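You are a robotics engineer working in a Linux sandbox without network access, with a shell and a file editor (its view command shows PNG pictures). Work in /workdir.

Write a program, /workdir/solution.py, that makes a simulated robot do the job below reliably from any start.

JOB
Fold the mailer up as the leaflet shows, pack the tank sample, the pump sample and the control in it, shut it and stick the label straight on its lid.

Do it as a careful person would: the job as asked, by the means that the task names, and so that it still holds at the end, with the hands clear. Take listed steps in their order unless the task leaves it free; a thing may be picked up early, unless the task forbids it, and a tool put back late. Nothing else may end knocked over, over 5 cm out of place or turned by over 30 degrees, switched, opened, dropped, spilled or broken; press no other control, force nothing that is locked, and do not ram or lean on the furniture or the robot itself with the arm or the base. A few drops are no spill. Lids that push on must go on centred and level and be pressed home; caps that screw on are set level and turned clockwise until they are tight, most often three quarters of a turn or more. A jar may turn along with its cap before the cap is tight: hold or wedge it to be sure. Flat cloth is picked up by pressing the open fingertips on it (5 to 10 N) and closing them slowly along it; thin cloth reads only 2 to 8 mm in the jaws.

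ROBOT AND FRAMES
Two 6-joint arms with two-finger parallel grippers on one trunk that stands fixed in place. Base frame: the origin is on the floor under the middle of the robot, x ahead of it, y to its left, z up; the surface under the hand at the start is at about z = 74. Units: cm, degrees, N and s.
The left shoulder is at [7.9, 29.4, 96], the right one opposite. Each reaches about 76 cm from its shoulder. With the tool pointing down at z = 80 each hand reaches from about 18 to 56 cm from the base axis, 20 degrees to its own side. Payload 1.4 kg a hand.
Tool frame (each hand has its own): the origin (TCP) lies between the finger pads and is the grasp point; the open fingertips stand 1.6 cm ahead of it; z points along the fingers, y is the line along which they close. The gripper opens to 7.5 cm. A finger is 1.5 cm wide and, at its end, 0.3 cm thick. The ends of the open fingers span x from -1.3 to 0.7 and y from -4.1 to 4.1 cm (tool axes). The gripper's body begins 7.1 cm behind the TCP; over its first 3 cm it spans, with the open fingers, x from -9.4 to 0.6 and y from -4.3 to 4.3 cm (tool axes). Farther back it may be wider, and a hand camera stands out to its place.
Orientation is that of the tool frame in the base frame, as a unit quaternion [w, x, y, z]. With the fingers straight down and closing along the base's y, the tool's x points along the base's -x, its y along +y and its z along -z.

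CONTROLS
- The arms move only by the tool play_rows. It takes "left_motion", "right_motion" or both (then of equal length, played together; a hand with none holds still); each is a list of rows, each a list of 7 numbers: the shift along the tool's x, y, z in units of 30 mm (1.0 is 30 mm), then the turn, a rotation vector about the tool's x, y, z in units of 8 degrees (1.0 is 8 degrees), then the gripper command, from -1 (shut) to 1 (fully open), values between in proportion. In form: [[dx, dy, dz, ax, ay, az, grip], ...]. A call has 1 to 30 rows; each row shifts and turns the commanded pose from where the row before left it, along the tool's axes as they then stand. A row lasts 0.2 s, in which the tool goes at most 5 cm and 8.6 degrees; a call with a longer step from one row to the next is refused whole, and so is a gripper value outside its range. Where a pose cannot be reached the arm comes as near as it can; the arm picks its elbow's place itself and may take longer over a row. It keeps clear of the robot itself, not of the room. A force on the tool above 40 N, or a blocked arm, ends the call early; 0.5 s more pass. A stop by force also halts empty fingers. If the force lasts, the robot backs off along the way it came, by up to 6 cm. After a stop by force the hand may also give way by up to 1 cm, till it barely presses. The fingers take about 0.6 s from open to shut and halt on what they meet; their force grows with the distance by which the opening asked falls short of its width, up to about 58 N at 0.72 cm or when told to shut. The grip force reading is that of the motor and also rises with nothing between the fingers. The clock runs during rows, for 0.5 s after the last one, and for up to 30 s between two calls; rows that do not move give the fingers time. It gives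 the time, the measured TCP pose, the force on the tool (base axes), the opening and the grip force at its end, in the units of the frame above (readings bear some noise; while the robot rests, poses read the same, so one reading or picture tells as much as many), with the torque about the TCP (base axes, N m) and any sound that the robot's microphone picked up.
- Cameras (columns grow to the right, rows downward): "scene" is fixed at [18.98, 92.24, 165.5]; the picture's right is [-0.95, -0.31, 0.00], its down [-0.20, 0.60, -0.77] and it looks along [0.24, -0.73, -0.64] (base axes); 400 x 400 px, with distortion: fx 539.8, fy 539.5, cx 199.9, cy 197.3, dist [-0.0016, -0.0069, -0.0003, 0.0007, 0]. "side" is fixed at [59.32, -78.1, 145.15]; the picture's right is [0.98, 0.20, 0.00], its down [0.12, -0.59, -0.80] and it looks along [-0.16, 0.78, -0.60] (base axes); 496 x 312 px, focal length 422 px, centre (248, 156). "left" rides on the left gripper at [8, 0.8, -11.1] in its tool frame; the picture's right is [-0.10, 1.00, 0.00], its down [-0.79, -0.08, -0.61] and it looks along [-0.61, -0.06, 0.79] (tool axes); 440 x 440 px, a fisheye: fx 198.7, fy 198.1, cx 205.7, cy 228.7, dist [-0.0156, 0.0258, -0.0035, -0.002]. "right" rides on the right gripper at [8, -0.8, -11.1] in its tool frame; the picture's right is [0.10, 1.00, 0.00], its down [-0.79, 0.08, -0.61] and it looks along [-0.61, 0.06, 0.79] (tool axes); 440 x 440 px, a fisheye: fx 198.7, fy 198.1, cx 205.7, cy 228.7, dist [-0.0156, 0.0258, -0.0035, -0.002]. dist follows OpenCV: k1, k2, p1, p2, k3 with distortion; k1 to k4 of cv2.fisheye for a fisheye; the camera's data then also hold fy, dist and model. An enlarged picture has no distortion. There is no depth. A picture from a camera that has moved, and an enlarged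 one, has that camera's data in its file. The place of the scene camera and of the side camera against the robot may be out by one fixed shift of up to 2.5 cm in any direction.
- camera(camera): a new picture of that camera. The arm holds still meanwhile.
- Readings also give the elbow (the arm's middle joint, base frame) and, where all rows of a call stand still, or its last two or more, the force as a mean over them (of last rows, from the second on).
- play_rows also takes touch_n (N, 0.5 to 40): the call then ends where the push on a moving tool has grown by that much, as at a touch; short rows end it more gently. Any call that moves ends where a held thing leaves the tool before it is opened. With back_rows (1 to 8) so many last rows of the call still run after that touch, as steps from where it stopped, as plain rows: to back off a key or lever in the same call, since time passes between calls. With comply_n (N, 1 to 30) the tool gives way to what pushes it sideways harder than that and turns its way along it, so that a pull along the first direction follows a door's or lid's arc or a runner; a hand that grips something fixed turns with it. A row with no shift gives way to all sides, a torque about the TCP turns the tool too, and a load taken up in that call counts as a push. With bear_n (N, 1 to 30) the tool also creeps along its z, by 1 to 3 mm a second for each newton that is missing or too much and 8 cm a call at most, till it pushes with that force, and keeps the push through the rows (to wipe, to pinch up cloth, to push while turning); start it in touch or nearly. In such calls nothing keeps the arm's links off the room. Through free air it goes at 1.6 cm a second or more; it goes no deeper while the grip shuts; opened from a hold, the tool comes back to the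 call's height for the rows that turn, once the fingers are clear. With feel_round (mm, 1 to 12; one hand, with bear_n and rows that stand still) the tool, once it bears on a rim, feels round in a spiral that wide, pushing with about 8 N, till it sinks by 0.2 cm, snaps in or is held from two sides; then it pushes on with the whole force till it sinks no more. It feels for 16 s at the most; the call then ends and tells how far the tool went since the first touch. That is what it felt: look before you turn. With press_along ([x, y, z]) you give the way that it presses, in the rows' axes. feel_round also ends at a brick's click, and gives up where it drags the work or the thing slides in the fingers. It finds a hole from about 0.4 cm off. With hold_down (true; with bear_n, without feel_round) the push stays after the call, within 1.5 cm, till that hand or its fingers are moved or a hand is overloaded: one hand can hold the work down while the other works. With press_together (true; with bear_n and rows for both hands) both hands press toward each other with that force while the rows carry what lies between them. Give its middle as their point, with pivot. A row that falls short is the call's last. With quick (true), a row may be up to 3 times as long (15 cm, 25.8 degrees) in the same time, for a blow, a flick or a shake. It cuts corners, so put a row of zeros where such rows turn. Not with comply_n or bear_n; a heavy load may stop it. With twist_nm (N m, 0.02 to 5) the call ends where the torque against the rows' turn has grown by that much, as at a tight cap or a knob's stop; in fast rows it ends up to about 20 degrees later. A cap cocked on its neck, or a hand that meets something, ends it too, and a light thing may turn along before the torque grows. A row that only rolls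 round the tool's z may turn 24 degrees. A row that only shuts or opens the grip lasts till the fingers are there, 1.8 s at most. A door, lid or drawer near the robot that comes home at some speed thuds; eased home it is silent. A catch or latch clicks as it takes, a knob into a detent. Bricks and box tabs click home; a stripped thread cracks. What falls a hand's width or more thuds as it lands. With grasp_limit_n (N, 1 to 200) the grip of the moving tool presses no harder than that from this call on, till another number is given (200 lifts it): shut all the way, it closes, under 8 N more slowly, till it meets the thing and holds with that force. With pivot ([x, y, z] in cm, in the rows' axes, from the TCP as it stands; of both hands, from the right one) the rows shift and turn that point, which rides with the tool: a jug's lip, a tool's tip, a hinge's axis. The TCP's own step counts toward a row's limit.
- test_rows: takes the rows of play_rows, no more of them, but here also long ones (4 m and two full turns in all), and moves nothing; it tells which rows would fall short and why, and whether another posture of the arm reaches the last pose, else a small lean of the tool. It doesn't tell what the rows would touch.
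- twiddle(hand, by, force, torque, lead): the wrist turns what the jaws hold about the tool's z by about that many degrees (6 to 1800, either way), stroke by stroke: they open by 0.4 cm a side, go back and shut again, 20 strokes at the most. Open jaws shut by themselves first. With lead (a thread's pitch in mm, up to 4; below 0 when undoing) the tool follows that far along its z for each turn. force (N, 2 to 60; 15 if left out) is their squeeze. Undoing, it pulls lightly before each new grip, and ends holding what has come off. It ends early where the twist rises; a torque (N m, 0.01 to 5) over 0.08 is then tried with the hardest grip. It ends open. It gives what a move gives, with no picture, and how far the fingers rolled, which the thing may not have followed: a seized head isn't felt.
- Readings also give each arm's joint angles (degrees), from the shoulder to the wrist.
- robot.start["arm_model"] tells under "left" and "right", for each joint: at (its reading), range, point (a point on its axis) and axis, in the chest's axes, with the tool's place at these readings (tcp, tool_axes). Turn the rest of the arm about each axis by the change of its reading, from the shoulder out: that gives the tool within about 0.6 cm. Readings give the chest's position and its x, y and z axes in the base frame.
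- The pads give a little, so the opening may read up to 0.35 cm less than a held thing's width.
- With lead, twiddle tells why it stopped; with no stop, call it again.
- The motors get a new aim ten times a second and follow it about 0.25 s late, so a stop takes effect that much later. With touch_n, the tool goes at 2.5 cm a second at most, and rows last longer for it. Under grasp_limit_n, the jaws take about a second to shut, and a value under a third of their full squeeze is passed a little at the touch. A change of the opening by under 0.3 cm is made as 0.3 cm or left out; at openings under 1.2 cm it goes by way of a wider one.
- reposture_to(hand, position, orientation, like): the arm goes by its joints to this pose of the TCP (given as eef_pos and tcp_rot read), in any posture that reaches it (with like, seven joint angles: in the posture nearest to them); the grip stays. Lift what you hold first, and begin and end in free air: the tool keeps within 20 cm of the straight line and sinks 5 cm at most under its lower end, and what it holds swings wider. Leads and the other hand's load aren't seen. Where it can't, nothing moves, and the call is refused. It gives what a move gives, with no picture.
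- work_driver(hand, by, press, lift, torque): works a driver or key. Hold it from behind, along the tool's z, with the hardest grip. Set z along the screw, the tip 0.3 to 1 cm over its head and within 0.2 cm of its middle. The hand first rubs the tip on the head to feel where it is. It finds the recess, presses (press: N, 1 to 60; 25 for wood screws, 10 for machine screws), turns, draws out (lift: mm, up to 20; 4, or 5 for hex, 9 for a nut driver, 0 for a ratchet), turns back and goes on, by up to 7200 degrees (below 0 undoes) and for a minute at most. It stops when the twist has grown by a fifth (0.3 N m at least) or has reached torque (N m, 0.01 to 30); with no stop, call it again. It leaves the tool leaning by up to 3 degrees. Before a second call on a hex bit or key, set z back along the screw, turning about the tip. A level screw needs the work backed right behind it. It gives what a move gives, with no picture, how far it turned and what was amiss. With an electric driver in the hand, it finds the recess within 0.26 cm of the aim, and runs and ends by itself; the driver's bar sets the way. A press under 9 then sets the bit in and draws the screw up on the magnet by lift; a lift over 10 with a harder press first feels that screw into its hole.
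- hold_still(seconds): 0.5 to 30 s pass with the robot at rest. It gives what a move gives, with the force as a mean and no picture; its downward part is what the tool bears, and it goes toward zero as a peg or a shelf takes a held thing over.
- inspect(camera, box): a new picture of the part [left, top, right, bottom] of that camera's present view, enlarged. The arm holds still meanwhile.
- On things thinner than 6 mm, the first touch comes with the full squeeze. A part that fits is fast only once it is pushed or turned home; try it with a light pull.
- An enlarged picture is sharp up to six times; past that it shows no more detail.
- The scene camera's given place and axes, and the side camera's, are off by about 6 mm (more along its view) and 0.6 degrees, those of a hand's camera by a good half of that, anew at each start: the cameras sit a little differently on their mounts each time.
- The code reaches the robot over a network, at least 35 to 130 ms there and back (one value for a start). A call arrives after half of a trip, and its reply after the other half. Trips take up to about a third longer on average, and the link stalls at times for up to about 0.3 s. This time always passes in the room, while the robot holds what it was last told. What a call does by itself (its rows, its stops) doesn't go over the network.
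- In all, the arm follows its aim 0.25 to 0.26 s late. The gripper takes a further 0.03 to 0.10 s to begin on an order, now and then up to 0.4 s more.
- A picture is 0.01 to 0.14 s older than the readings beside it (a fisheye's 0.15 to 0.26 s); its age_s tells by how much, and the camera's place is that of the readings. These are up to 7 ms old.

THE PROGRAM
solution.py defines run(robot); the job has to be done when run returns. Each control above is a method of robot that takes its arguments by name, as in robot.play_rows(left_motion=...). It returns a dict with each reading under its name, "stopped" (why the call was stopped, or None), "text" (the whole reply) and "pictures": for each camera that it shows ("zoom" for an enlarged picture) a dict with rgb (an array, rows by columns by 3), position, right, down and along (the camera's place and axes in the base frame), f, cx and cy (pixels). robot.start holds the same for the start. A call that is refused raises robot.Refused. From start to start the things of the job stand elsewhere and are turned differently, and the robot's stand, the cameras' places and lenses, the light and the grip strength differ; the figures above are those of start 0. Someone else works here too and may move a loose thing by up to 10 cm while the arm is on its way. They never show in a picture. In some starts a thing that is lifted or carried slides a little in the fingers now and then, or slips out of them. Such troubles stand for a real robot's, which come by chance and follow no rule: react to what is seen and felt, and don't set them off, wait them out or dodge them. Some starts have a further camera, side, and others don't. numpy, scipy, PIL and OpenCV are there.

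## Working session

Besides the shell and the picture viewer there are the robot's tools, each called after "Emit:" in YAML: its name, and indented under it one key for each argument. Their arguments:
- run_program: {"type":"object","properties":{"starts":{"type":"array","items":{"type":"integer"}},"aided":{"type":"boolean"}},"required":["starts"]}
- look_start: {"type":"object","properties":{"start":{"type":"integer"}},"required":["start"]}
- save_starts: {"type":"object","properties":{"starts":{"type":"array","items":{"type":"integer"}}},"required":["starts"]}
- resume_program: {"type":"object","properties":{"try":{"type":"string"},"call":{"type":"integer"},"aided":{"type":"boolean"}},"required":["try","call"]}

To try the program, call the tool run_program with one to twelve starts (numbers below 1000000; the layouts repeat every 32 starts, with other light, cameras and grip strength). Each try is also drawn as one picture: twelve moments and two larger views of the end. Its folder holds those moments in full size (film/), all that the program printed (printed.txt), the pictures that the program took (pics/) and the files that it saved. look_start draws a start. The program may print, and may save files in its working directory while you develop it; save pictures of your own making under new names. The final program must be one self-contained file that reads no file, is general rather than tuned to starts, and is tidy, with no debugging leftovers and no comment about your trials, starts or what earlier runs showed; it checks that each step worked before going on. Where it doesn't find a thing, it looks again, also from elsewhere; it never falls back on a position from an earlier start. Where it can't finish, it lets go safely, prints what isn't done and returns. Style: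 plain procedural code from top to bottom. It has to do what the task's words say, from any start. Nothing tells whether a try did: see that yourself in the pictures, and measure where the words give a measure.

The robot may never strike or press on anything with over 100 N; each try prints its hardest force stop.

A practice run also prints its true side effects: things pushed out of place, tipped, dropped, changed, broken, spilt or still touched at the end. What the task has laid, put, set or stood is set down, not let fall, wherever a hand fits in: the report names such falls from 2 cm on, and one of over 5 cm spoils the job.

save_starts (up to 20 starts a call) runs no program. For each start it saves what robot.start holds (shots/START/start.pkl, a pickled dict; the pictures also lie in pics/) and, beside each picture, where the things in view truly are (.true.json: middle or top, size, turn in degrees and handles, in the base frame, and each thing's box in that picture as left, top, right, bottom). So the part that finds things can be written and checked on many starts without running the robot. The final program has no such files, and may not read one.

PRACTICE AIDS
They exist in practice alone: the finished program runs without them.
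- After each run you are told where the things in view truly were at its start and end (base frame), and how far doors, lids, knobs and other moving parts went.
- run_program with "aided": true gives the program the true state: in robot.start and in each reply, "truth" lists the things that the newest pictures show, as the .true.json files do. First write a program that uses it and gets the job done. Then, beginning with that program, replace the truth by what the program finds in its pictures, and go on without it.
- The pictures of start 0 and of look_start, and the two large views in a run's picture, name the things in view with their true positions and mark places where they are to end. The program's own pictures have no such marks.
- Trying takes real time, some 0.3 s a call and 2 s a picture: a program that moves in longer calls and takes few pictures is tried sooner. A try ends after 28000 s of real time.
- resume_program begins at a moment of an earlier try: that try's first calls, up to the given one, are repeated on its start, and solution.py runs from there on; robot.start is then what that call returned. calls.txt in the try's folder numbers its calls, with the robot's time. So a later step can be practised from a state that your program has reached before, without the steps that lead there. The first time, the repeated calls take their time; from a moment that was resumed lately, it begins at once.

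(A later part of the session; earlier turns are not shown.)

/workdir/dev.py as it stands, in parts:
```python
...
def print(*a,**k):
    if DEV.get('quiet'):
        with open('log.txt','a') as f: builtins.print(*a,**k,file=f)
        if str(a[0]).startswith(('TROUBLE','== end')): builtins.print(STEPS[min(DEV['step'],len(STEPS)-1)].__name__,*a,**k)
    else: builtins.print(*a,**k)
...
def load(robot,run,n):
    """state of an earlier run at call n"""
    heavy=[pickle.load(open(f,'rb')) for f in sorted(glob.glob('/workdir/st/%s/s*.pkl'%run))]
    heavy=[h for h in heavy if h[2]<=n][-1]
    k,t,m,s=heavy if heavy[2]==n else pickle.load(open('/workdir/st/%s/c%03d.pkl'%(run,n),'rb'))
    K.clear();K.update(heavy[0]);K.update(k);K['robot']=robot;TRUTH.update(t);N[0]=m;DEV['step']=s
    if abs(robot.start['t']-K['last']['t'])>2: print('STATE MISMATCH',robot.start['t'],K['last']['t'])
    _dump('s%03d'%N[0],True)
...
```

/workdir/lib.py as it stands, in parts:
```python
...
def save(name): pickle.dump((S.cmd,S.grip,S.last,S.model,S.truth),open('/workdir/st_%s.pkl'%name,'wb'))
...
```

```bash
cd /workdir; python3 - <<'E'
from PIL import Image, ImageDraw
import glob
S=[224,226,230,231,234,237,238,242,243,245,247,253]
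W=Image.new('RGB',(1600,1200))
for k,s in enumerate(S):
    z=sorted(glob.glob(f'runs/125_start{s}/pics/*_zoom.png'))[-4:]
    im=Image.open(z[-2] if False else z[-2]).convert('RGB')
    # prefer the scene camera's enlargement
    import json
    for f in z[::-1]:
        j=json.load(open(f.replace('.png','.json')))
        pos=j.get('position')
        if pos and pos[1]>40:
            im=Image.open(f).convert('RGB');break
    w,h=im.size
    im=im.crop((int(w*.2),int(h*.2),int(w*.8),int(h*.8))).resize((400,400))
    ImageDraw.Draw(im).text((5,5),str(s),fill='yellow')
    W.paste(im,(400*(k%4),400*(k//4)))
W.save('ends125.png')
fs=sorted(glob.glob('runs/125_start245/pics/*.png'))
print([f.split('/')[-1] for f in fs[-75:]])
E
```

```text
['527_left.png', '543_zoom.png', '544_zoom.png', '545_left.png', '546_left.png', '554_zoom.png', '555_zoom.png', '556_left.png', '580_zoom.png', '581_zoom.png', '582_left.png', '584_left.png', '589_zoom.png', '590_zoom.png', '591_left.png', '600_left.png', '601_zoom.png', '602_zoom.png', '604_zoom.png', '605_zoom.png', '606_left.png', '608_left.png', '613_zoom.png', '614_zoom.png', '615_left.png', '623_left.png', '624_zoom.png', '625_zoom.png', '627_zoom.png', '628_zoom.png', '629_left.png', '631_left.png', '637_zoom.png', '638_zoom.png', '646_left.png', '647_zoom.png', '648_zoom.png', '650_zoom.png', '651_zoom.png', '652_left.png', '653_zoom.png', '654_zoom.png', '655_left.png', '678_zoom.png', '679_zoom.png', '680_left.png', '681_right.png', '705_zoom.png', '706_zoom.png', '707_right.png', '709_zoom.png', '710_zoom.png', '711_right.png', '724_zoom.png', '725_zoom.png', '726_left.png', '748_zoom.png', '749_zoom.png', '750_left.png', '751_right.png', '754_right.png', '755_zoom.png', '756_zoom.png', '763_zoom.png', '767_left.png', '768_zoom.png',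 '769_zoom.png', '798_zoom.png', '799_zoom.png', '800_left.png', '801_right.png', '802_zoom.png', '803_zoom.png', '804_left.png', '805_right.png']
```

View /workdir/ends125.png

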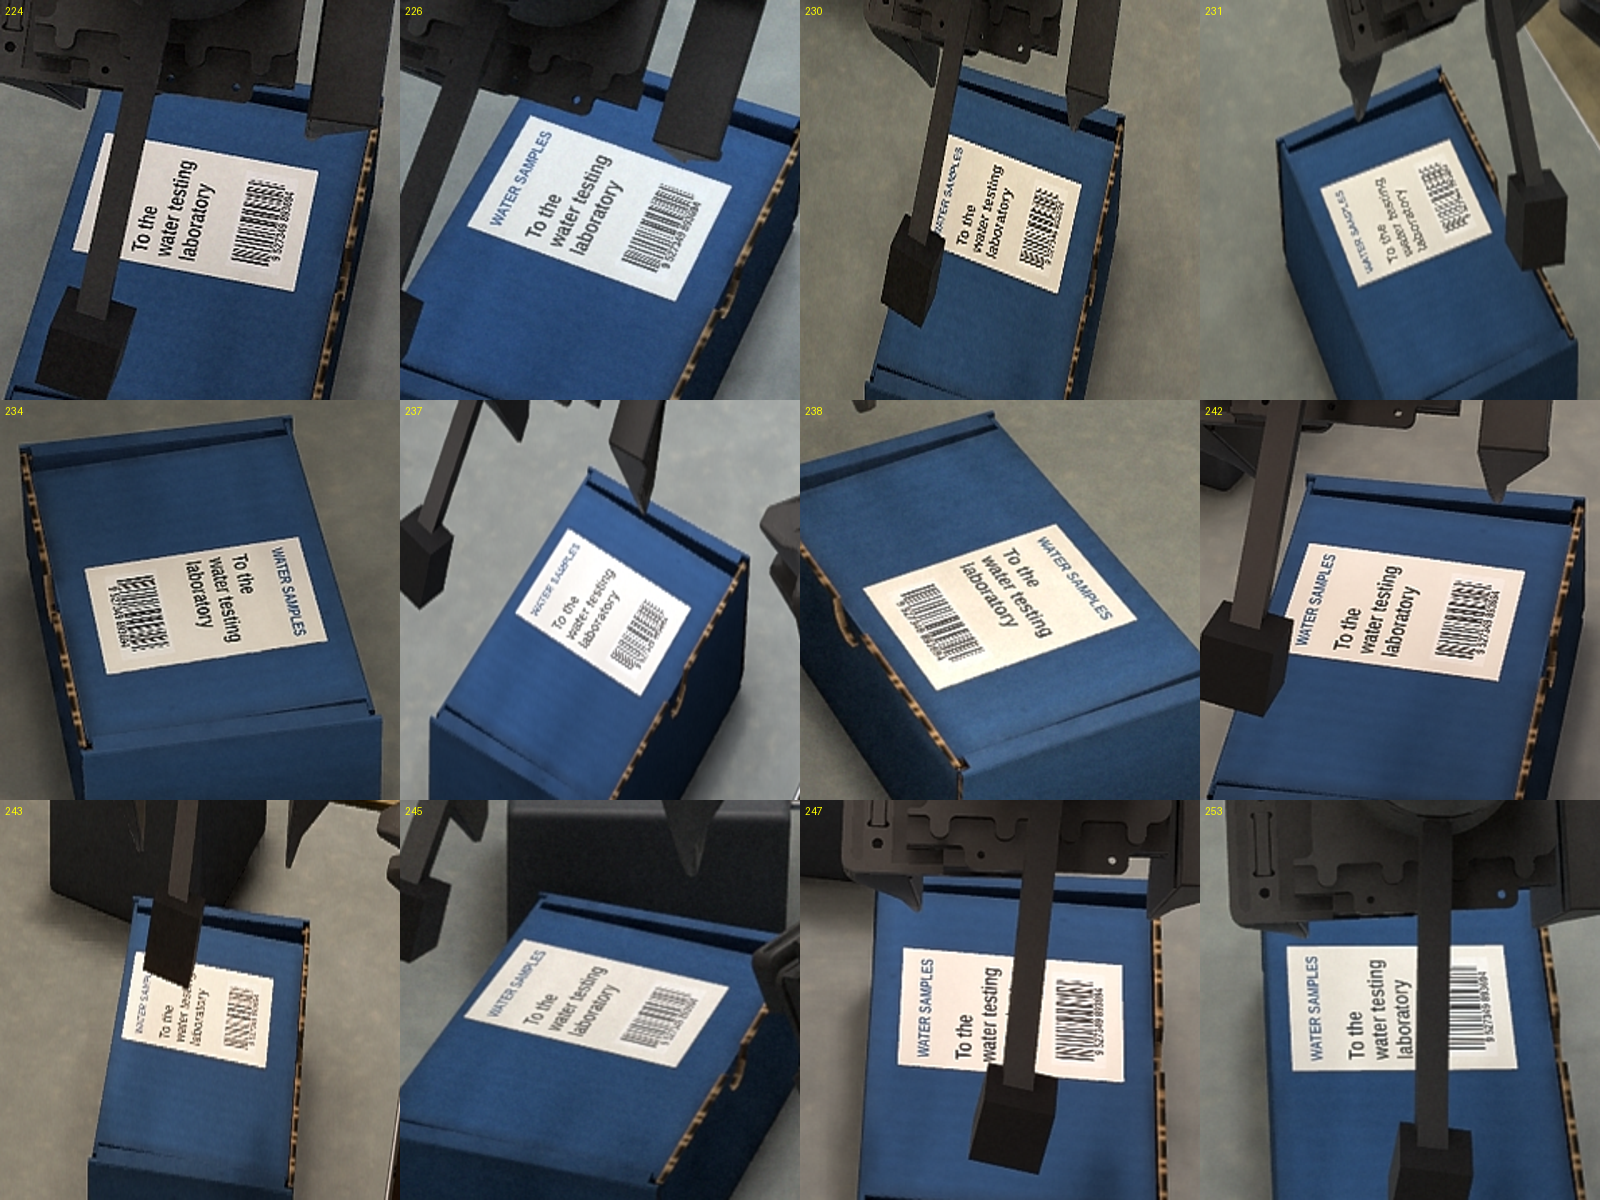

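```bash
cd /workdir; python3 - <<'E'
from PIL import Image, ImageDraw
W=Image.new('RGB',(1320,440))
for k,n in enumerate(['652_left','655_left','711_right']):
    W.paste(Image.open(f'runs/125_start245/pics/{n}.png').convert('RGB').resize((440,440)),(440*k,0))
W.save('packed245.png')
E
ls *leaf* */*leaf* 2>/dev/null | head; grep -n "LABEL" solution.py | head -30
```

```text
1131:LABEL_HALF = vec(3.0, 4.0)
1234:    edge = edge[(np.abs(edge[:, 0, :2]) < LABEL_HALF - 0.3).any(1)]
2055:PINCH, LABEL_SEAT = vec(0, -2.5, 0), vec(1.8, 0.15, 5.95)
2077:    return label_stop(place(*(LABEL_SEAT + (0, y, height))), frame_of(K['pose'])[1], pitch, grip, opening)
2118:    return tip_at(place(*(LABEL_SEAT + (x, y, 0.4 + height))), upright_tool('left', 40), opening)
2167:    seat, axes = place(*LABEL_SEAT), frame_of(K['pose'])[1]
```

View /workdir/packed245.png

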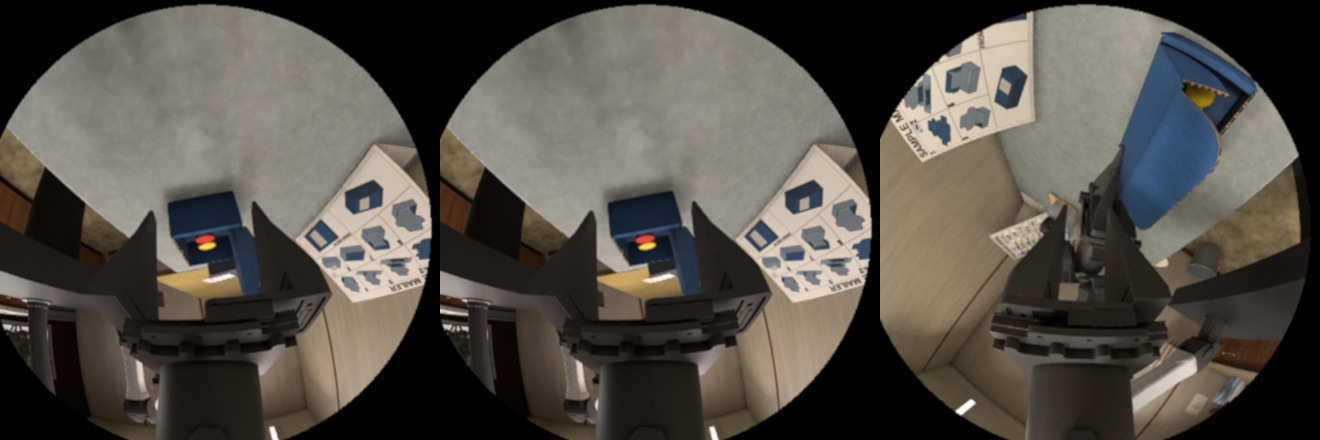

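```bash
cd /workdir; python3 - <<'E'
from PIL import Image, ImageDraw
import json,glob
W=Image.new('RGB',(1600,800))
for k,n in enumerate(['646_left','647_zoom','648_zoom','650_zoom','651_zoom','678_zoom','679_zoom']):
    im=Image.open(f'runs/125_start245/pics/{n}.png').convert('RGB')
    w,h=im.size
    if 'zoom' in n: im=im.crop((int(w*.2),int(h*.2),int(w*.8),int(h*.8)))
    im=im.resize((400,400)); ImageDraw.Draw(im).text((5,5),n,fill='yellow')
    W.paste(im,(400*(k%4),400*(k//4)))
im=Image.open('runs/125_start245/film/11_1279s.png').convert('RGB').crop((120,55,280,225)).resize((400,400),Image.LANCZOS)
W.paste(im,(1200,400))
W.save('packed245b.png')
E
```

```text
(no output)
```

View /workdir/packed245b.png

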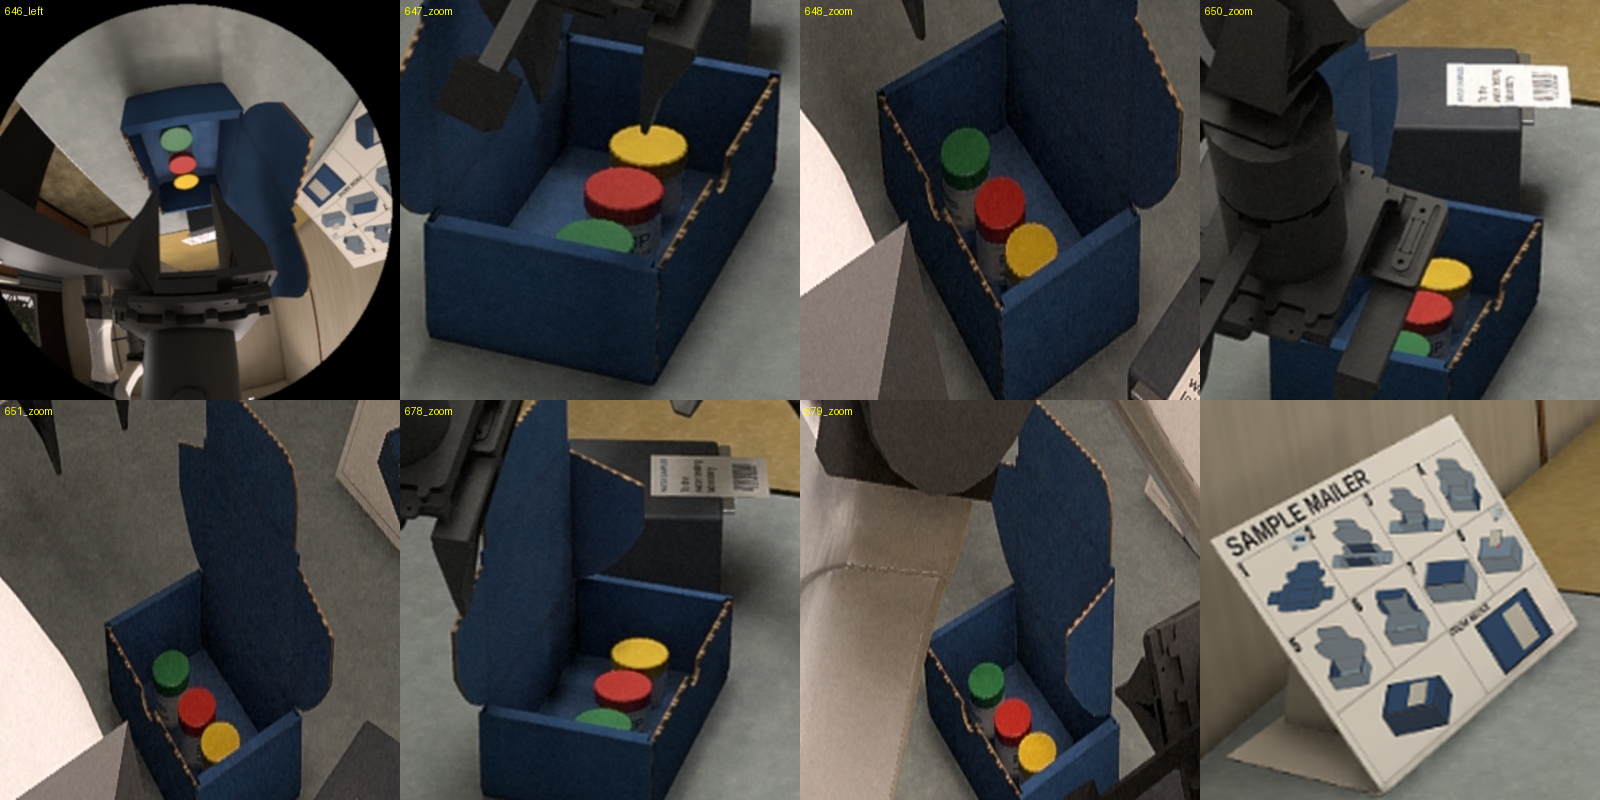

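Emit:
run_program:
  starts: [259,260,261,265,272,276,278,280,282,284,286,287]

```text
start 259: the program ran to its end; ended at 1074 s after 692 calls; force stops 1, the hardest at 40 N; side effects: none; picture: runs/126_start259/film.png
truly, at the start (base frame, cm): mailer middle [51.6, 11.6, 74.1], turned 130.0 degrees; tank sample middle [64.9, 35.4, 75.7], turned -137.0 degrees; mailer inside top [51.3, 11.3, 74.3], turned 130.0 degrees; pump sample middle [66.1, 22.7, 75.7], turned 79.0 degrees; control middle [60.1, 28.8, 75.7], turned 107.0 degrees; label middle [56.7, -26.4, 81.5], turned -109.0 degrees; mailer tuck flap middle [33.7, -3.6, 74.1], turned to -0.0 degrees (shut 90.0, open 0.0); mailer lid middle [39.4, 1.3, 74.1], turned to -0.0 degrees (shut 90.0, open 0.0); mailer right lid wing middle [33.1, 8.7, 74.1], turned to 0.0 degrees (shut 90.0, open 0.0); mailer left lid wing middle [45.8, -6.2, 74.1], turned to 0.0 degrees (shut 90.0, open 0.0); mailer back wall middle [45.4, 6.4, 74.1], turned to -0.0 degrees (shut 90.0, open 0.0); mailer right back ear middle [38.6, 14.6, 74.1], turned to 0.0 degrees (shut 90.0, open 0.0); mailer left back ear middle [52.5, -1.7, 74.1], turned to 0.0 degrees (shut 90.0, open 0.0); mailer right outer wall middle [44.0, 20.5, 74.1], turned to -0.0 degrees (shut 90.0, open 0.0); white lead middle [48.4, 49.0, 74.2]; mailer right wall top middle [41.9, 23.0, 74.1], turned to 0.0 degrees (shut 90.0, open 0.0)
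truly, at the end (base frame, cm): mailer middle [40.9, -2.1, 74.1], turned -92.0 degrees; tank sample middle [40.0, -6.4, 76.0], turned 141.0 degrees; mailer inside top [41.3, -2.1, 74.3], turned -92.0 degrees; pump sample middle [40.3, -2.1, 76.0], turned -5.0 degrees; control middle [40.7, 1.9, 76.0], turned 11.0 degrees; label middle [41.3, -4.1, 79.9], turned -92.0 degrees; white lead middle [48.4, 49.0, 74.2]; red lead middle [48.4, 61.0, 74.2]
truly, parts that move: mailer tuck flap turns from 90 (shut) to 0 (open) degrees: -0 at the start, -3.6 to 115.8 on the way, 88 at the end; mailer lid turns from 90 (shut) to 0 (open) degrees: -0 at the start, -3.2 to 91.5 on the way, 91.5 at the end; mailer right lid wing turns from 90 (shut) to 0 (open) degrees: 0 at the start, -1.5 to 150.1 on the way, 88.9 at the end; mailer left lid wing turns from 90 (shut) to 0 (open) degrees: 0 at the start, -2.3 to 172 on the way, 103.2 at the end; mailer back wall turns from 90 (shut) to 0 (open) degrees: -0 at the start, -2.6 to 128.1 on the way, 91.1 at the end; mailer right back ear turns from 90 (shut) to 0 (open) degrees: 0 at the start, 0 to 150.4 on the way, 89.5 at the end; mailer left back ear turns from 90 (shut) to 0 (open) degrees: 0 at the start, -4.4 to 142.1 on the way, 89.4 at the end; mailer right outer wall turns from 90 (shut) to 0 (open) degrees: -0 at the start, -0.6 to 90.4 on the way, 89.5 at the end
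drag blank: the left and the right hand was stopped (stopped in row 8 (right hand): the force on the tool passed its limit at 40 N (the readings are from after the stop); the commanded pose is now the measured one)
The label is 0.3 cm from its place and turned by 1 degrees.

start 260: the program ran to its end; ended at 914 s after 591 calls; force stops 0; side effects: none; picture: runs/126_start260/film.png
truly, at the start (base frame, cm): mailer middle [48.0, -4.9, 74.1], turned -124.0 degrees; tank sample middle [43.8, 19.0, 75.7], turned 101.0 degrees; mailer inside top [48.4, -5.1, 74.3], turned -124.0 degrees; pump sample middle [65.1, 29.9, 75.7], turned 41.0 degrees; control middle [54.7, 17.8, 75.7], turned -39.0 degrees; label middle [61.9, -31.1, 81.5], turned -90.0 degrees; white lead middle [48.4, 49.0, 74.2]; red lead middle [48.4, 61.0, 74.2]; mailer right inner wall middle [38.0, -20.0, 74.1], turned to -0.0 degrees (shut 90.0, open 0.0); mailer right wall top middle [39.8, -17.4, 74.1], turned to -0.0 degrees (shut 90.0, open 0.0); white plug middle [60.4, 46.8, 74.6], turned -90.0 degrees; white plug middle [60.4, 51.2, 74.6], turned -90.0 degrees; mailer right outer wall middle [41.5, -14.7, 74.1], turned to -0.0 degrees (shut 90.0, open 0.0); mailer right back ear middle [48.7, -18.2, 74.1], turned to 0.0 degrees (shut 90.0, open 0.0); red plug middle [60.4, 58.8, 74.6], turned -90.0 degrees
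truly, at the end (base frame, cm): mailer middle [42.7, -1.2, 74.1], turned -95.0 degrees; tank sample middle [41.6, -5.9, 76.0], turned 15.0 degrees; mailer inside top [43.1, -1.2, 74.3], turned -95.0 degrees; pump sample middle [42.0, -1.9, 76.0], turned -39.0 degrees; control middle [42.3, 2.7, 76.0], turned -100.0 degrees; label middle [42.9, -3.0, 79.9], turned -95.0 degrees; white lead middle [48.4, 49.0, 74.2]; red lead middle [48.4, 61.0, 74.2]; mailer left wall top middle [43.4, 7.3, 80.0], turned to 86.5 degrees (shut 90.0, open 0.0); mailer left front ear middle [40.4, 7.5, 76.9], turned to 89.4 degrees (shut 90.0, open 0.0); mailer left outer wall middle [43.4, 7.6, 77.1], turned to 89.5 degrees (shut 90.0, open 0.0); white plug middle [60.4, 46.8, 74.6], turned -90.0 degrees; mailer left inner wall middle [43.3, 6.9, 77.2], turned to 92.7 degrees (shut 90.0, open 0.0); mailer left lid wing middle [43.4, 6.0, 77.7], turned to 103.2 degrees (shut 90.0, open 0.0); white plug middle [60.4, 51.2, 74.6], turned -90.0 degrees; mailer left back ear middle [46.2, 7.0, 76.9], turned to 89.4 degrees (shut 90.0, open 0.0)
truly, parts that move: mailer right inner wall turns from 90 (shut) to 0 (open) degrees: -0 at the start, -0.1 to 102 on the way, 93.6 at the end; mailer right wall top turns from 90 (shut) to 0 (open) degrees: -0 at the start, -0 to 94 on the way, 85.6 at the end; mailer right outer wall turns from 90 (shut) to 0 (open) degrees: -0 at the start, -0 to 90.5 on the way, 89.5 at the end; mailer right back ear turns from 90 (shut) to 0 (open) degrees: 0 at the start, 0 to 148.1 on the way, 89.5 at the end; mailer left front ear turns from 90 (shut) to 0 (open) degrees: -0 at the start, -36.7 to 147.1 on the way, 89.4 at the end; mailer front wall turns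 from 90 (shut) to 0 (open) degrees: 0 at the start, 0 to 151 on the way, 89.3 at the end; mailer left outer wall turns from 90 (shut) to 0 (open) degrees: -0 at the start, -0 to 90.4 on the way, 89.5 at the end; mailer right front ear turns from 90 (shut) to 0 (open) degrees: -0 at the start, -36.7 to 146.6 on the way, 89.4 at the end
The label is 0.3 cm from its place and turned by 1 degrees.

start 261: the program ran to its end; ended at 900 s after 566 calls; force stops 1, the hardest at 40 N; side effects: none; picture: runs/126_start261/film.png
truly, at the start (base frame, cm): mailer middle [35.8, 17.1, 74.1], turned -102.0 degrees; tank sample middle [57.0, 31.7, 75.7], turned -164.0 degrees; mailer inside top [36.2, 17.0, 74.3], turned -102.0 degrees; pump sample middle [53.2, 43.5, 75.7], turned 166.0 degrees; control middle [50.4, 32.3, 75.7], turned -49.0 degrees; label middle [56.3, -17.3, 81.5], turned -91.0 degrees; mailer right front ear middle [25.7, 8.4, 74.1], turned to -0.0 degrees (shut 90.0, open 0.0); mailer right wall top middle [32.5, 2.5, 74.1], turned to -0.0 degrees (shut 90.0, open 0.0); mailer right inner wall middle [31.9, -0.6, 74.1], turned to -0.0 degrees (shut 90.0, open 0.0); mailer right outer wall middle [33.2, 5.7, 74.1], turned to -0.0 degrees (shut 90.0, open 0.0); mailer right back ear middle [41.2, 4.9, 74.1], turned to 0.0 degrees (shut 90.0, open 0.0); mailer front wall middle [27.9, 18.9, 74.1], turned to 0.0 degrees (shut 90.0, open 0.0); mailer left front ear middle [30.4, 29.3, 74.1], turned to -0.0 degrees (shut 90.0, open 0.0); mailer left wall top middle [39.0, 31.8, 74.1], turned to -0.0 degrees (shut 90.0, open 0.0); mailer left outer wall middle [38.3, 28.6, 74.1], turned to -0.0 degrees (shut 90.0, open 0.0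); mailer left inner wall middle [39.7, 34.8, 74.1], turned to -0.0 degrees (shut 90.0, open 0.0)
truly, at the end (base frame, cm): mailer middle [40.9, -1.9, 74.1], turned -95.0 degrees; tank sample middle [40.1, -6.8, 76.0], turned 113.0 degrees; mailer inside top [41.3, -1.9, 74.3], turned -95.0 degrees; pump sample middle [40.5, -2.2, 76.0], turned 78.0 degrees; control middle [41.1, 2.0, 76.0], turned -126.0 degrees; label middle [41.2, -3.7, 79.9], turned -95.0 degrees; white lead middle [38.4, 59.0, 74.2]; red lead middle [38.4, 71.0, 74.2]
truly, parts that move: mailer right front ear turns from 90 (shut) to 0 (open) degrees: -0 at the start, -54.8 to 146.4 on the way, 89.4 at the end; mailer right wall top turns from 90 (shut) to 0 (open) degrees: -0 at the start, -0.2 to 95.5 on the way, 88.6 at the end; mailer right inner wall turns from 90 (shut) to 0 (open) degrees: -0 at the start, -0 to 101.7 on the way, 90.7 at the end; mailer right outer wall turns from 90 (shut) to 0 (open) degrees: -0 at the start, -0 to 90.4 on the way, 89.5 at the end; mailer right back ear turns from 90 (shut) to 0 (open) degrees: 0 at the start, 0 to 147.3 on the way, 89.4 at the end; mailer front wall turns from 90 (shut) to 0 (open) degrees: 0 at the start, 0 to 156.1 on the way, 89.3 at the end; mailer left front ear turns from 90 (shut) to 0 (open) degrees: -0 at the start, -54.8 to 149.2 on the way, 89.4 at the end; mailer left wall top turns from 90 (shut) to 0 (open) degrees: -0 at the start, -0.1 to 98.5 on the way, 86.2 at the end
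pry front wall: the left hand was stopped (stopped in row 11 (left hand): the force on the tool passed its limit at 40 N (the readings are from after the stop); the commanded pose is now the measured one)
The label is 0.2 cm from its place and turned by 0 degrees.

start 265: the program ran to its end; ended at 1105 s after 678 calls; force stops 0; side effects: none; picture: runs/126_start265/film.png
truly, at the start (base frame, cm): mailer middle [44.3, 2.7, 74.1], turned -104.0 degrees; tank sample middle [34.1, 21.5, 75.7], turned 125.0 degrees; mailer inside top [44.7, 2.6, 74.3], turned -104.0 degrees; pump sample middle [33.8, 37.8, 75.7], turned 143.0 degrees; control middle [44.3, 29.1, 75.7], turned 30.0 degrees; label middle [43.0, -27.8, 81.5], turned -58.0 degrees; label feeder middle [46.6, -25.6, 77.7], turned -58.0 degrees; mailer left front ear middle [39.2, 15.0, 74.1], turned to -0.0 degrees (shut 90.0, open 0.0); mailer left inner wall middle [48.7, 20.3, 74.1], turned to -0.0 degrees (shut 90.0, open 0.0); mailer left wall top middle [47.9, 17.2, 74.1], turned to -0.0 degrees (shut 90.0, open 0.0); mailer left outer wall middle [47.1, 14.1, 74.1], turned to -0.0 degrees (shut 90.0, open 0.0); mailer front wall middle [36.5, 4.6, 74.1], turned to 0.0 degrees (shut 90.0, open 0.0); mailer right inner wall middle [39.9, -14.9, 74.1], turned to -0.0 degrees (shut 90.0, open 0.0); mailer right wall top middle [40.7, -11.9, 74.1], turned to -0.0 degrees (shut 90.0, open 0.0); mailer left back ear middle [54.6, 11.2, 74.1], turned to 0.0 degrees (shut 90.0, open 0.0); white lead middle [38.4, 54.0, 74.2]
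truly, at the end (base frame, cm): mailer middle [41.6, -1.0, 74.1], turned -92.0 degrees; tank sample middle [40.7, -5.4, 76.0], turned 25.0 degrees; mailer inside top [42.0, -1.0, 74.3], turned -92.0 degrees; pump sample middle [40.9, -1.0, 76.0], turned -29.0 degrees; label middle [41.9, -2.8, 79.9], turned -93.0 degrees; label feeder middle [46.6, -25.5, 77.7], turned -59.0 degrees; white lead middle [38.4, 54.0, 74.2]; mailer right wall top middle [41.2, -9.5, 80.0], turned to 86.2 degrees (shut 90.0, open 0.0); red lead middle [38.4, 66.0, 74.2]; mailer right outer wall middle [41.2, -9.8, 77.1], turned to 89.5 degrees (shut 90.0, open 0.0); mailer right inner wall middle [41.3, -9.1, 77.2], turned to 93.1 degrees (shut 90.0, open 0.0); mailer right lid wing middle [41.4, -8.7, 77.6], turned to 90.1 degrees (shut 90.0, open 0.0)
truly, parts that move: mailer left front ear turns from 90 (shut) to 0 (open) degrees: -0 at the start, -24.2 to 149.1 on the way, 89.4 at the end; mailer left inner wall turns from 90 (shut) to 0 (open) degrees: -0 at the start, -0 to 96.7 on the way, 90 at the end; mailer left wall top turns from 90 (shut) to 0 (open) degrees: -0 at the start, -0 to 98.5 on the way, 89.3 at the end; mailer left outer wall turns from 90 (shut) to 0 (open) degrees: -0 at the start, -0 to 90.4 on the way, 89.5 at the end; mailer front wall turns from 90 (shut) to 0 (open) degrees: 0 at the start, 0 to 147 on the way, 89.3 at the end; mailer right inner wall turns from 90 (shut) to 0 (open) degrees: -0 at the start, -0.1 to 113.3 on the way, 93.1 at the end; mailer right wall top turns from 90 (shut) to 0 (open) degrees: -0 at the start, -0 to 95.2 on the way, 86.2 at the end; mailer left back ear turns from 90 (shut) to 0 (open) degrees: 0 at the start, -2.3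 to 141 on the way, 89.4 at the end
pack jars: the left hand was stopped (stopped in row 21 (left hand): the held thing left the tool; the commanded pose is now the measured one)
The label is 0.2 cm from its place and turned by 1 degrees.

start 272: the program ran to its end; ended at 915 s after 566 calls; force stops 0; side effects: none; picture: runs/126_start272/film.png
truly, at the start (base frame, cm): mailer middle [44.0, -3.1, 74.1], turned -113.0 degrees; tank sample middle [42.6, 34.5, 75.7], turned -138.0 degrees; mailer inside top [44.3, -3.3, 74.3], turned -113.0 degrees; pump sample middle [39.8, 27.3, 75.7], turned -166.0 degrees; control middle [39.2, 19.2, 75.7], turned -50.0 degrees; label middle [58.3, -25.6, 81.5], turned -108.0 degrees; mailer right front ear middle [32.4, -9.8, 74.1], turned to -0.0 degrees (shut 90.0, open 0.0); mailer right outer wall middle [39.3, -13.9, 74.1], turned to -0.0 degrees (shut 90.0, open 0.0); mailer right wall top middle [38.0, -16.9, 74.1], turned to -0.0 degrees (shut 90.0, open 0.0); mailer right inner wall middle [36.8, -19.8, 74.1], turned to -0.0 degrees (shut 90.0, open 0.0); mailer front wall middle [36.6, 0.1, 74.1], turned to 0.0 degrees (shut 90.0, open 0.0); mailer right back ear middle [47.0, -16.1, 74.1], turned to 0.0 degrees (shut 90.0, open 0.0); mailer left front ear middle [41.0, 9.9, 74.1], turned to -0.0 degrees (shut 90.0, open 0.0); mailer back wall middle [51.4, -6.3, 74.1], turned to -0.0 degrees (shut 90.0, open 0.0); mailer left inner wall middle [51.2, 13.5, 74.1], turned to -0.0 degrees (shut 90.0, open 0.0); mailer left wall top middle [49.9, 10.6, 74.1], turned to -0.0 degrees (shut 90.0, open 0.0)
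truly, at the end (base frame, cm): mailer middle [39.3, -0.7, 74.1], turned -88.0 degrees; tank sample middle [38.7, -5.4, 76.0], turned 145.0 degrees; mailer inside top [39.7, -0.7, 74.3], turned -88.0 degrees; pump sample middle [38.7, -1.4, 76.0], turned 117.0 degrees; control middle [38.5, 3.0, 76.0], turned -147.0 degrees; label middle [39.7, -2.7, 79.9], turned -88.0 degrees; mailer right wall top middle [39.6, -9.2, 79.9], turned to 90.5 degrees (shut 90.0, open 0.0); mailer right front ear middle [36.6, -9.3, 76.9], turned to 89.4 degrees (shut 90.0, open 0.0); mailer right outer wall middle [39.6, -9.5, 77.1], turned to 89.5 degrees (shut 90.0, open 0.0); white lead middle [43.4, 49.0, 74.2]; mailer right inner wall middle [39.6, -8.8, 77.1], turned to 88.8 degrees (shut 90.0, open 0.0); mailer right lid wing middle [39.7, -8.4, 77.6], turned to 88.9 degrees (shut 90.0, open 0.0); mailer right back ear middle [42.4, -9.1, 76.9], turned to 89.4 degrees (shut 90.0, open 0.0); red lead middle [43.4, 61.0, 74.2]; label feeder middle [62.4, -26.9, 77.7], turned -108.0 degrees
truly, parts that move: mailer right front ear turns from 90 (shut) to 0 (open) degrees: -0 at the start, -27.8 to 144.3 on the way, 89.4 at the end; mailer right outer wall turns from 90 (shut) to 0 (open) degrees: -0 at the start, -0 to 90.4 on the way, 89.5 at the end; mailer right wall top turns from 90 (shut) to 0 (open) degrees: -0 at the start, -0 to 95.3 on the way, 90.5 at the end; mailer right inner wall turns from 90 (shut) to 0 (open) degrees: -0 at the start, -0 to 99 on the way, 88.8 at the end; mailer front wall turns from 90 (shut) to 0 (open) degrees: 0 at the start, 0 to 148.4 on the way, 89.3 at the end; mailer right back ear turns from 90 (shut) to 0 (open) degrees: 0 at the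 start, 0 to 142.2 on the way, 89.4 at the end; mailer left front ear turns from 90 (shut) to 0 (open) degrees: -0 at the start, -27.8 to 150.2 on the way, 89.4 at the end; mailer back wall turns from 90 (shut) to 0 (open) degrees: -0 at the start, -0.2 to 129.9 on the way, 91.1 at the end
The label is 0.2 cm from its place and turned by 1 degrees.

start 276: the program ran to its end; ended at 945 s after 587 calls; force stops 1, the hardest at 40 N; side effects: none; picture: runs/126_start276/film.png
truly, at the start (base frame, cm): mailer middle [47.4, 6.3, 74.1], turned -83.0 degrees; tank sample middle [39.8, 32.2, 75.7], turned 31.0 degrees; mailer inside top [47.8, 6.3, 74.3], turned -83.0 degrees; pump sample middle [55.7, 32.3, 75.7], turned 148.0 degrees; control middle [71.1, 26.2, 75.7], turned 72.0 degrees; label middle [68.2, -29.1, 81.5], turned -77.0 degrees; mailer right front ear middle [40.8, -5.3, 74.1], turned to -0.0 degrees (shut 90.0, open 0.0); mailer left front ear middle [38.3, 16.0, 74.1], turned to -0.0 degrees (shut 90.0, open 0.0); mailer left inner wall middle [45.3, 24.3, 74.1], turned to -0.0 degrees (shut 90.0, open 0.0); mailer front wall middle [39.5, 5.4, 74.1], turned to 0.0 degrees (shut 90.0, open 0.0); mailer left wall top middle [45.7, 21.2, 74.1], turned to -0.0 degrees (shut 90.0, open 0.0); mailer right outer wall middle [48.8, -5.4, 74.1], turned to -0.0 degrees (shut 90.0, open 0.0); mailer right wall top middle [49.2, -8.6, 74.1], turned to -0.0 degrees (shut 90.0, open 0.0); mailer right inner wall middle [49.5, -11.7, 74.1], turned to -0.0 degrees (shut 90.0, open 0.0); mailer left outer wall middle [46.1, 18.0, 74.1], turned to -0.0 degrees (shut 90.0, open 0.0); mailer right back ear middle [56.5, -3.5, 74.1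], turned to 0.0 degrees (shut 90.0, open 0.0)
truly, at the end (base frame, cm): mailer middle [40.8, -1.8, 74.1], turned -84.0 degrees; tank sample middle [40.4, -6.5, 76.0], turned -44.0 degrees; mailer inside top [41.2, -1.7, 74.3], turned -84.0 degrees; pump sample middle [40.2, -2.1, 76.0], turned 75.0 degrees; control middle [39.7, 2.2, 76.0], turned -1.0 degrees; label middle [41.2, -3.6, 79.9], turned -84.0 degrees; mailer right wall top middle [41.8, -10.2, 80.0], turned to 86.2 degrees (shut 90.0, open 0.0); mailer right front ear middle [38.8, -10.6, 76.9], turned to 89.4 degrees (shut 90.0, open 0.0); mailer right outer wall middle [41.8, -10.6, 77.1], turned to 89.5 degrees (shut 90.0, open 0.0); mailer right inner wall middle [41.7, -9.9, 77.2], turned to 93.0 degrees (shut 90.0, open 0.0); mailer right lid wing middle [41.8, -9.3, 77.6], turned to 92.9 degrees (shut 90.0, open 0.0); mailer right back ear middle [44.6, -9.9, 76.9], turned to 89.4 degrees (shut 90.0, open 0.0); mailer front wall middle [35.7, -2.3, 77.0], turned to 89.3 degrees (shut 90.0, open 0.0); mailer tuck flap middle [36.0, -2.3, 76.9], turned to 88.0 degrees (shut 90.0, open 0.0)
truly, parts that move: mailer right front ear turns from 90 (shut) to 0 (open) degrees: -0 at the start, -30 to 146 on the way, 89.4 at the end; mailer left front ear turns from 90 (shut) to 0 (open) degrees: -0 at the start, -30 to 149.4 on the way, 89.4 at the end; mailer left inner wall turns from 90 (shut) to 0 (open) degrees: -0 at the start, -0 to 110.2 on the way, 98.4 at the end; mailer front wall turns from 90 (shut) to 0 (open) degrees: 0 at the start, 0 to 149.2 on the way, 89.3 at the end; mailer left wall top turns from 90 (shut) to 0 (open) degrees: -0 at the start, -0.1 to 98.5 on the way,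 80.8 at the end; mailer right outer wall turns from 90 (shut) to 0 (open) degrees: -0 at the start, -0 to 90.4 on the way, 89.5 at the end; mailer right wall top turns from 90 (shut) to 0 (open) degrees: -0 at the start, -0 to 92.4 on the way, 86.2 at the end; mailer right inner wall turns from 90 (shut) to 0 (open) degrees: -0 at the start, -0.1 to 109.4 on the way, 93 at the end
drag blank: the left and the right hand was stopped (stopped in row 8 (left hand): the arm was blocked (hand on something outside); the commanded pose is now the measured one)
pry front wall: the left hand was stopped (stopped in row 11 (left hand): the force on the tool passed its limit at 40 N (the readings are from after the stop); the commanded pose is now the measured one)
The label is 0.1 cm from its place and turned by 1 degrees.

start 278: the program ran to its end; ended at 900 s after 568 calls; force stops 0; side effects: none; picture: runs/126_start278/film.png
truly, at the start (base frame, cm): mailer middle [32.1, 0.4, 74.1], turned -104.0 degrees; tank sample middle [42.9, 39.8, 75.7], turned -55.0 degrees; mailer inside top [32.5, 0.3, 74.3], turned -104.0 degrees; pump sample middle [60.7, 34.8, 75.7], turned 112.0 degrees; control middle [53.4, 31.9, 75.7], turned -163.0 degrees; label middle [46.9, -24.4, 81.5], turned -87.0 degrees; mailer front wall middle [24.4, 2.4, 74.1], turned to 0.0 degrees (shut 90.0, open 0.0); mailer right front ear middle [21.8, -8.0, 74.1], turned to -0.0 degrees (shut 90.0, open 0.0); mailer right outer wall middle [29.2, -11.0, 74.1], turned to -0.0 degrees (shut 90.0, open 0.0); mailer right wall top middle [28.4, -14.1, 74.1], turned to -0.0 degrees (shut 90.0, open 0.0); mailer back wall middle [40.0, -1.6, 74.1], turned to -0.0 degrees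 (shut 90.0, open 0.0); mailer right back ear middle [37.2, -11.9, 74.1], turned to 0.0 degrees (shut 90.0, open 0.0); mailer left inner wall middle [36.6, 18.0, 74.1], turned to -0.0 degrees (shut 90.0, open 0.0); mailer right inner wall middle [27.7, -17.2, 74.1], turned to -0.0 degrees (shut 90.0, open 0.0); mailer left front ear middle [27.1, 12.8, 74.1], turned to -0.0 degrees (shut 90.0, open 0.0); mailer left wall top middle [35.8, 14.9, 74.1], turned to -0.0 degrees (shut 90.0, open 0.0)
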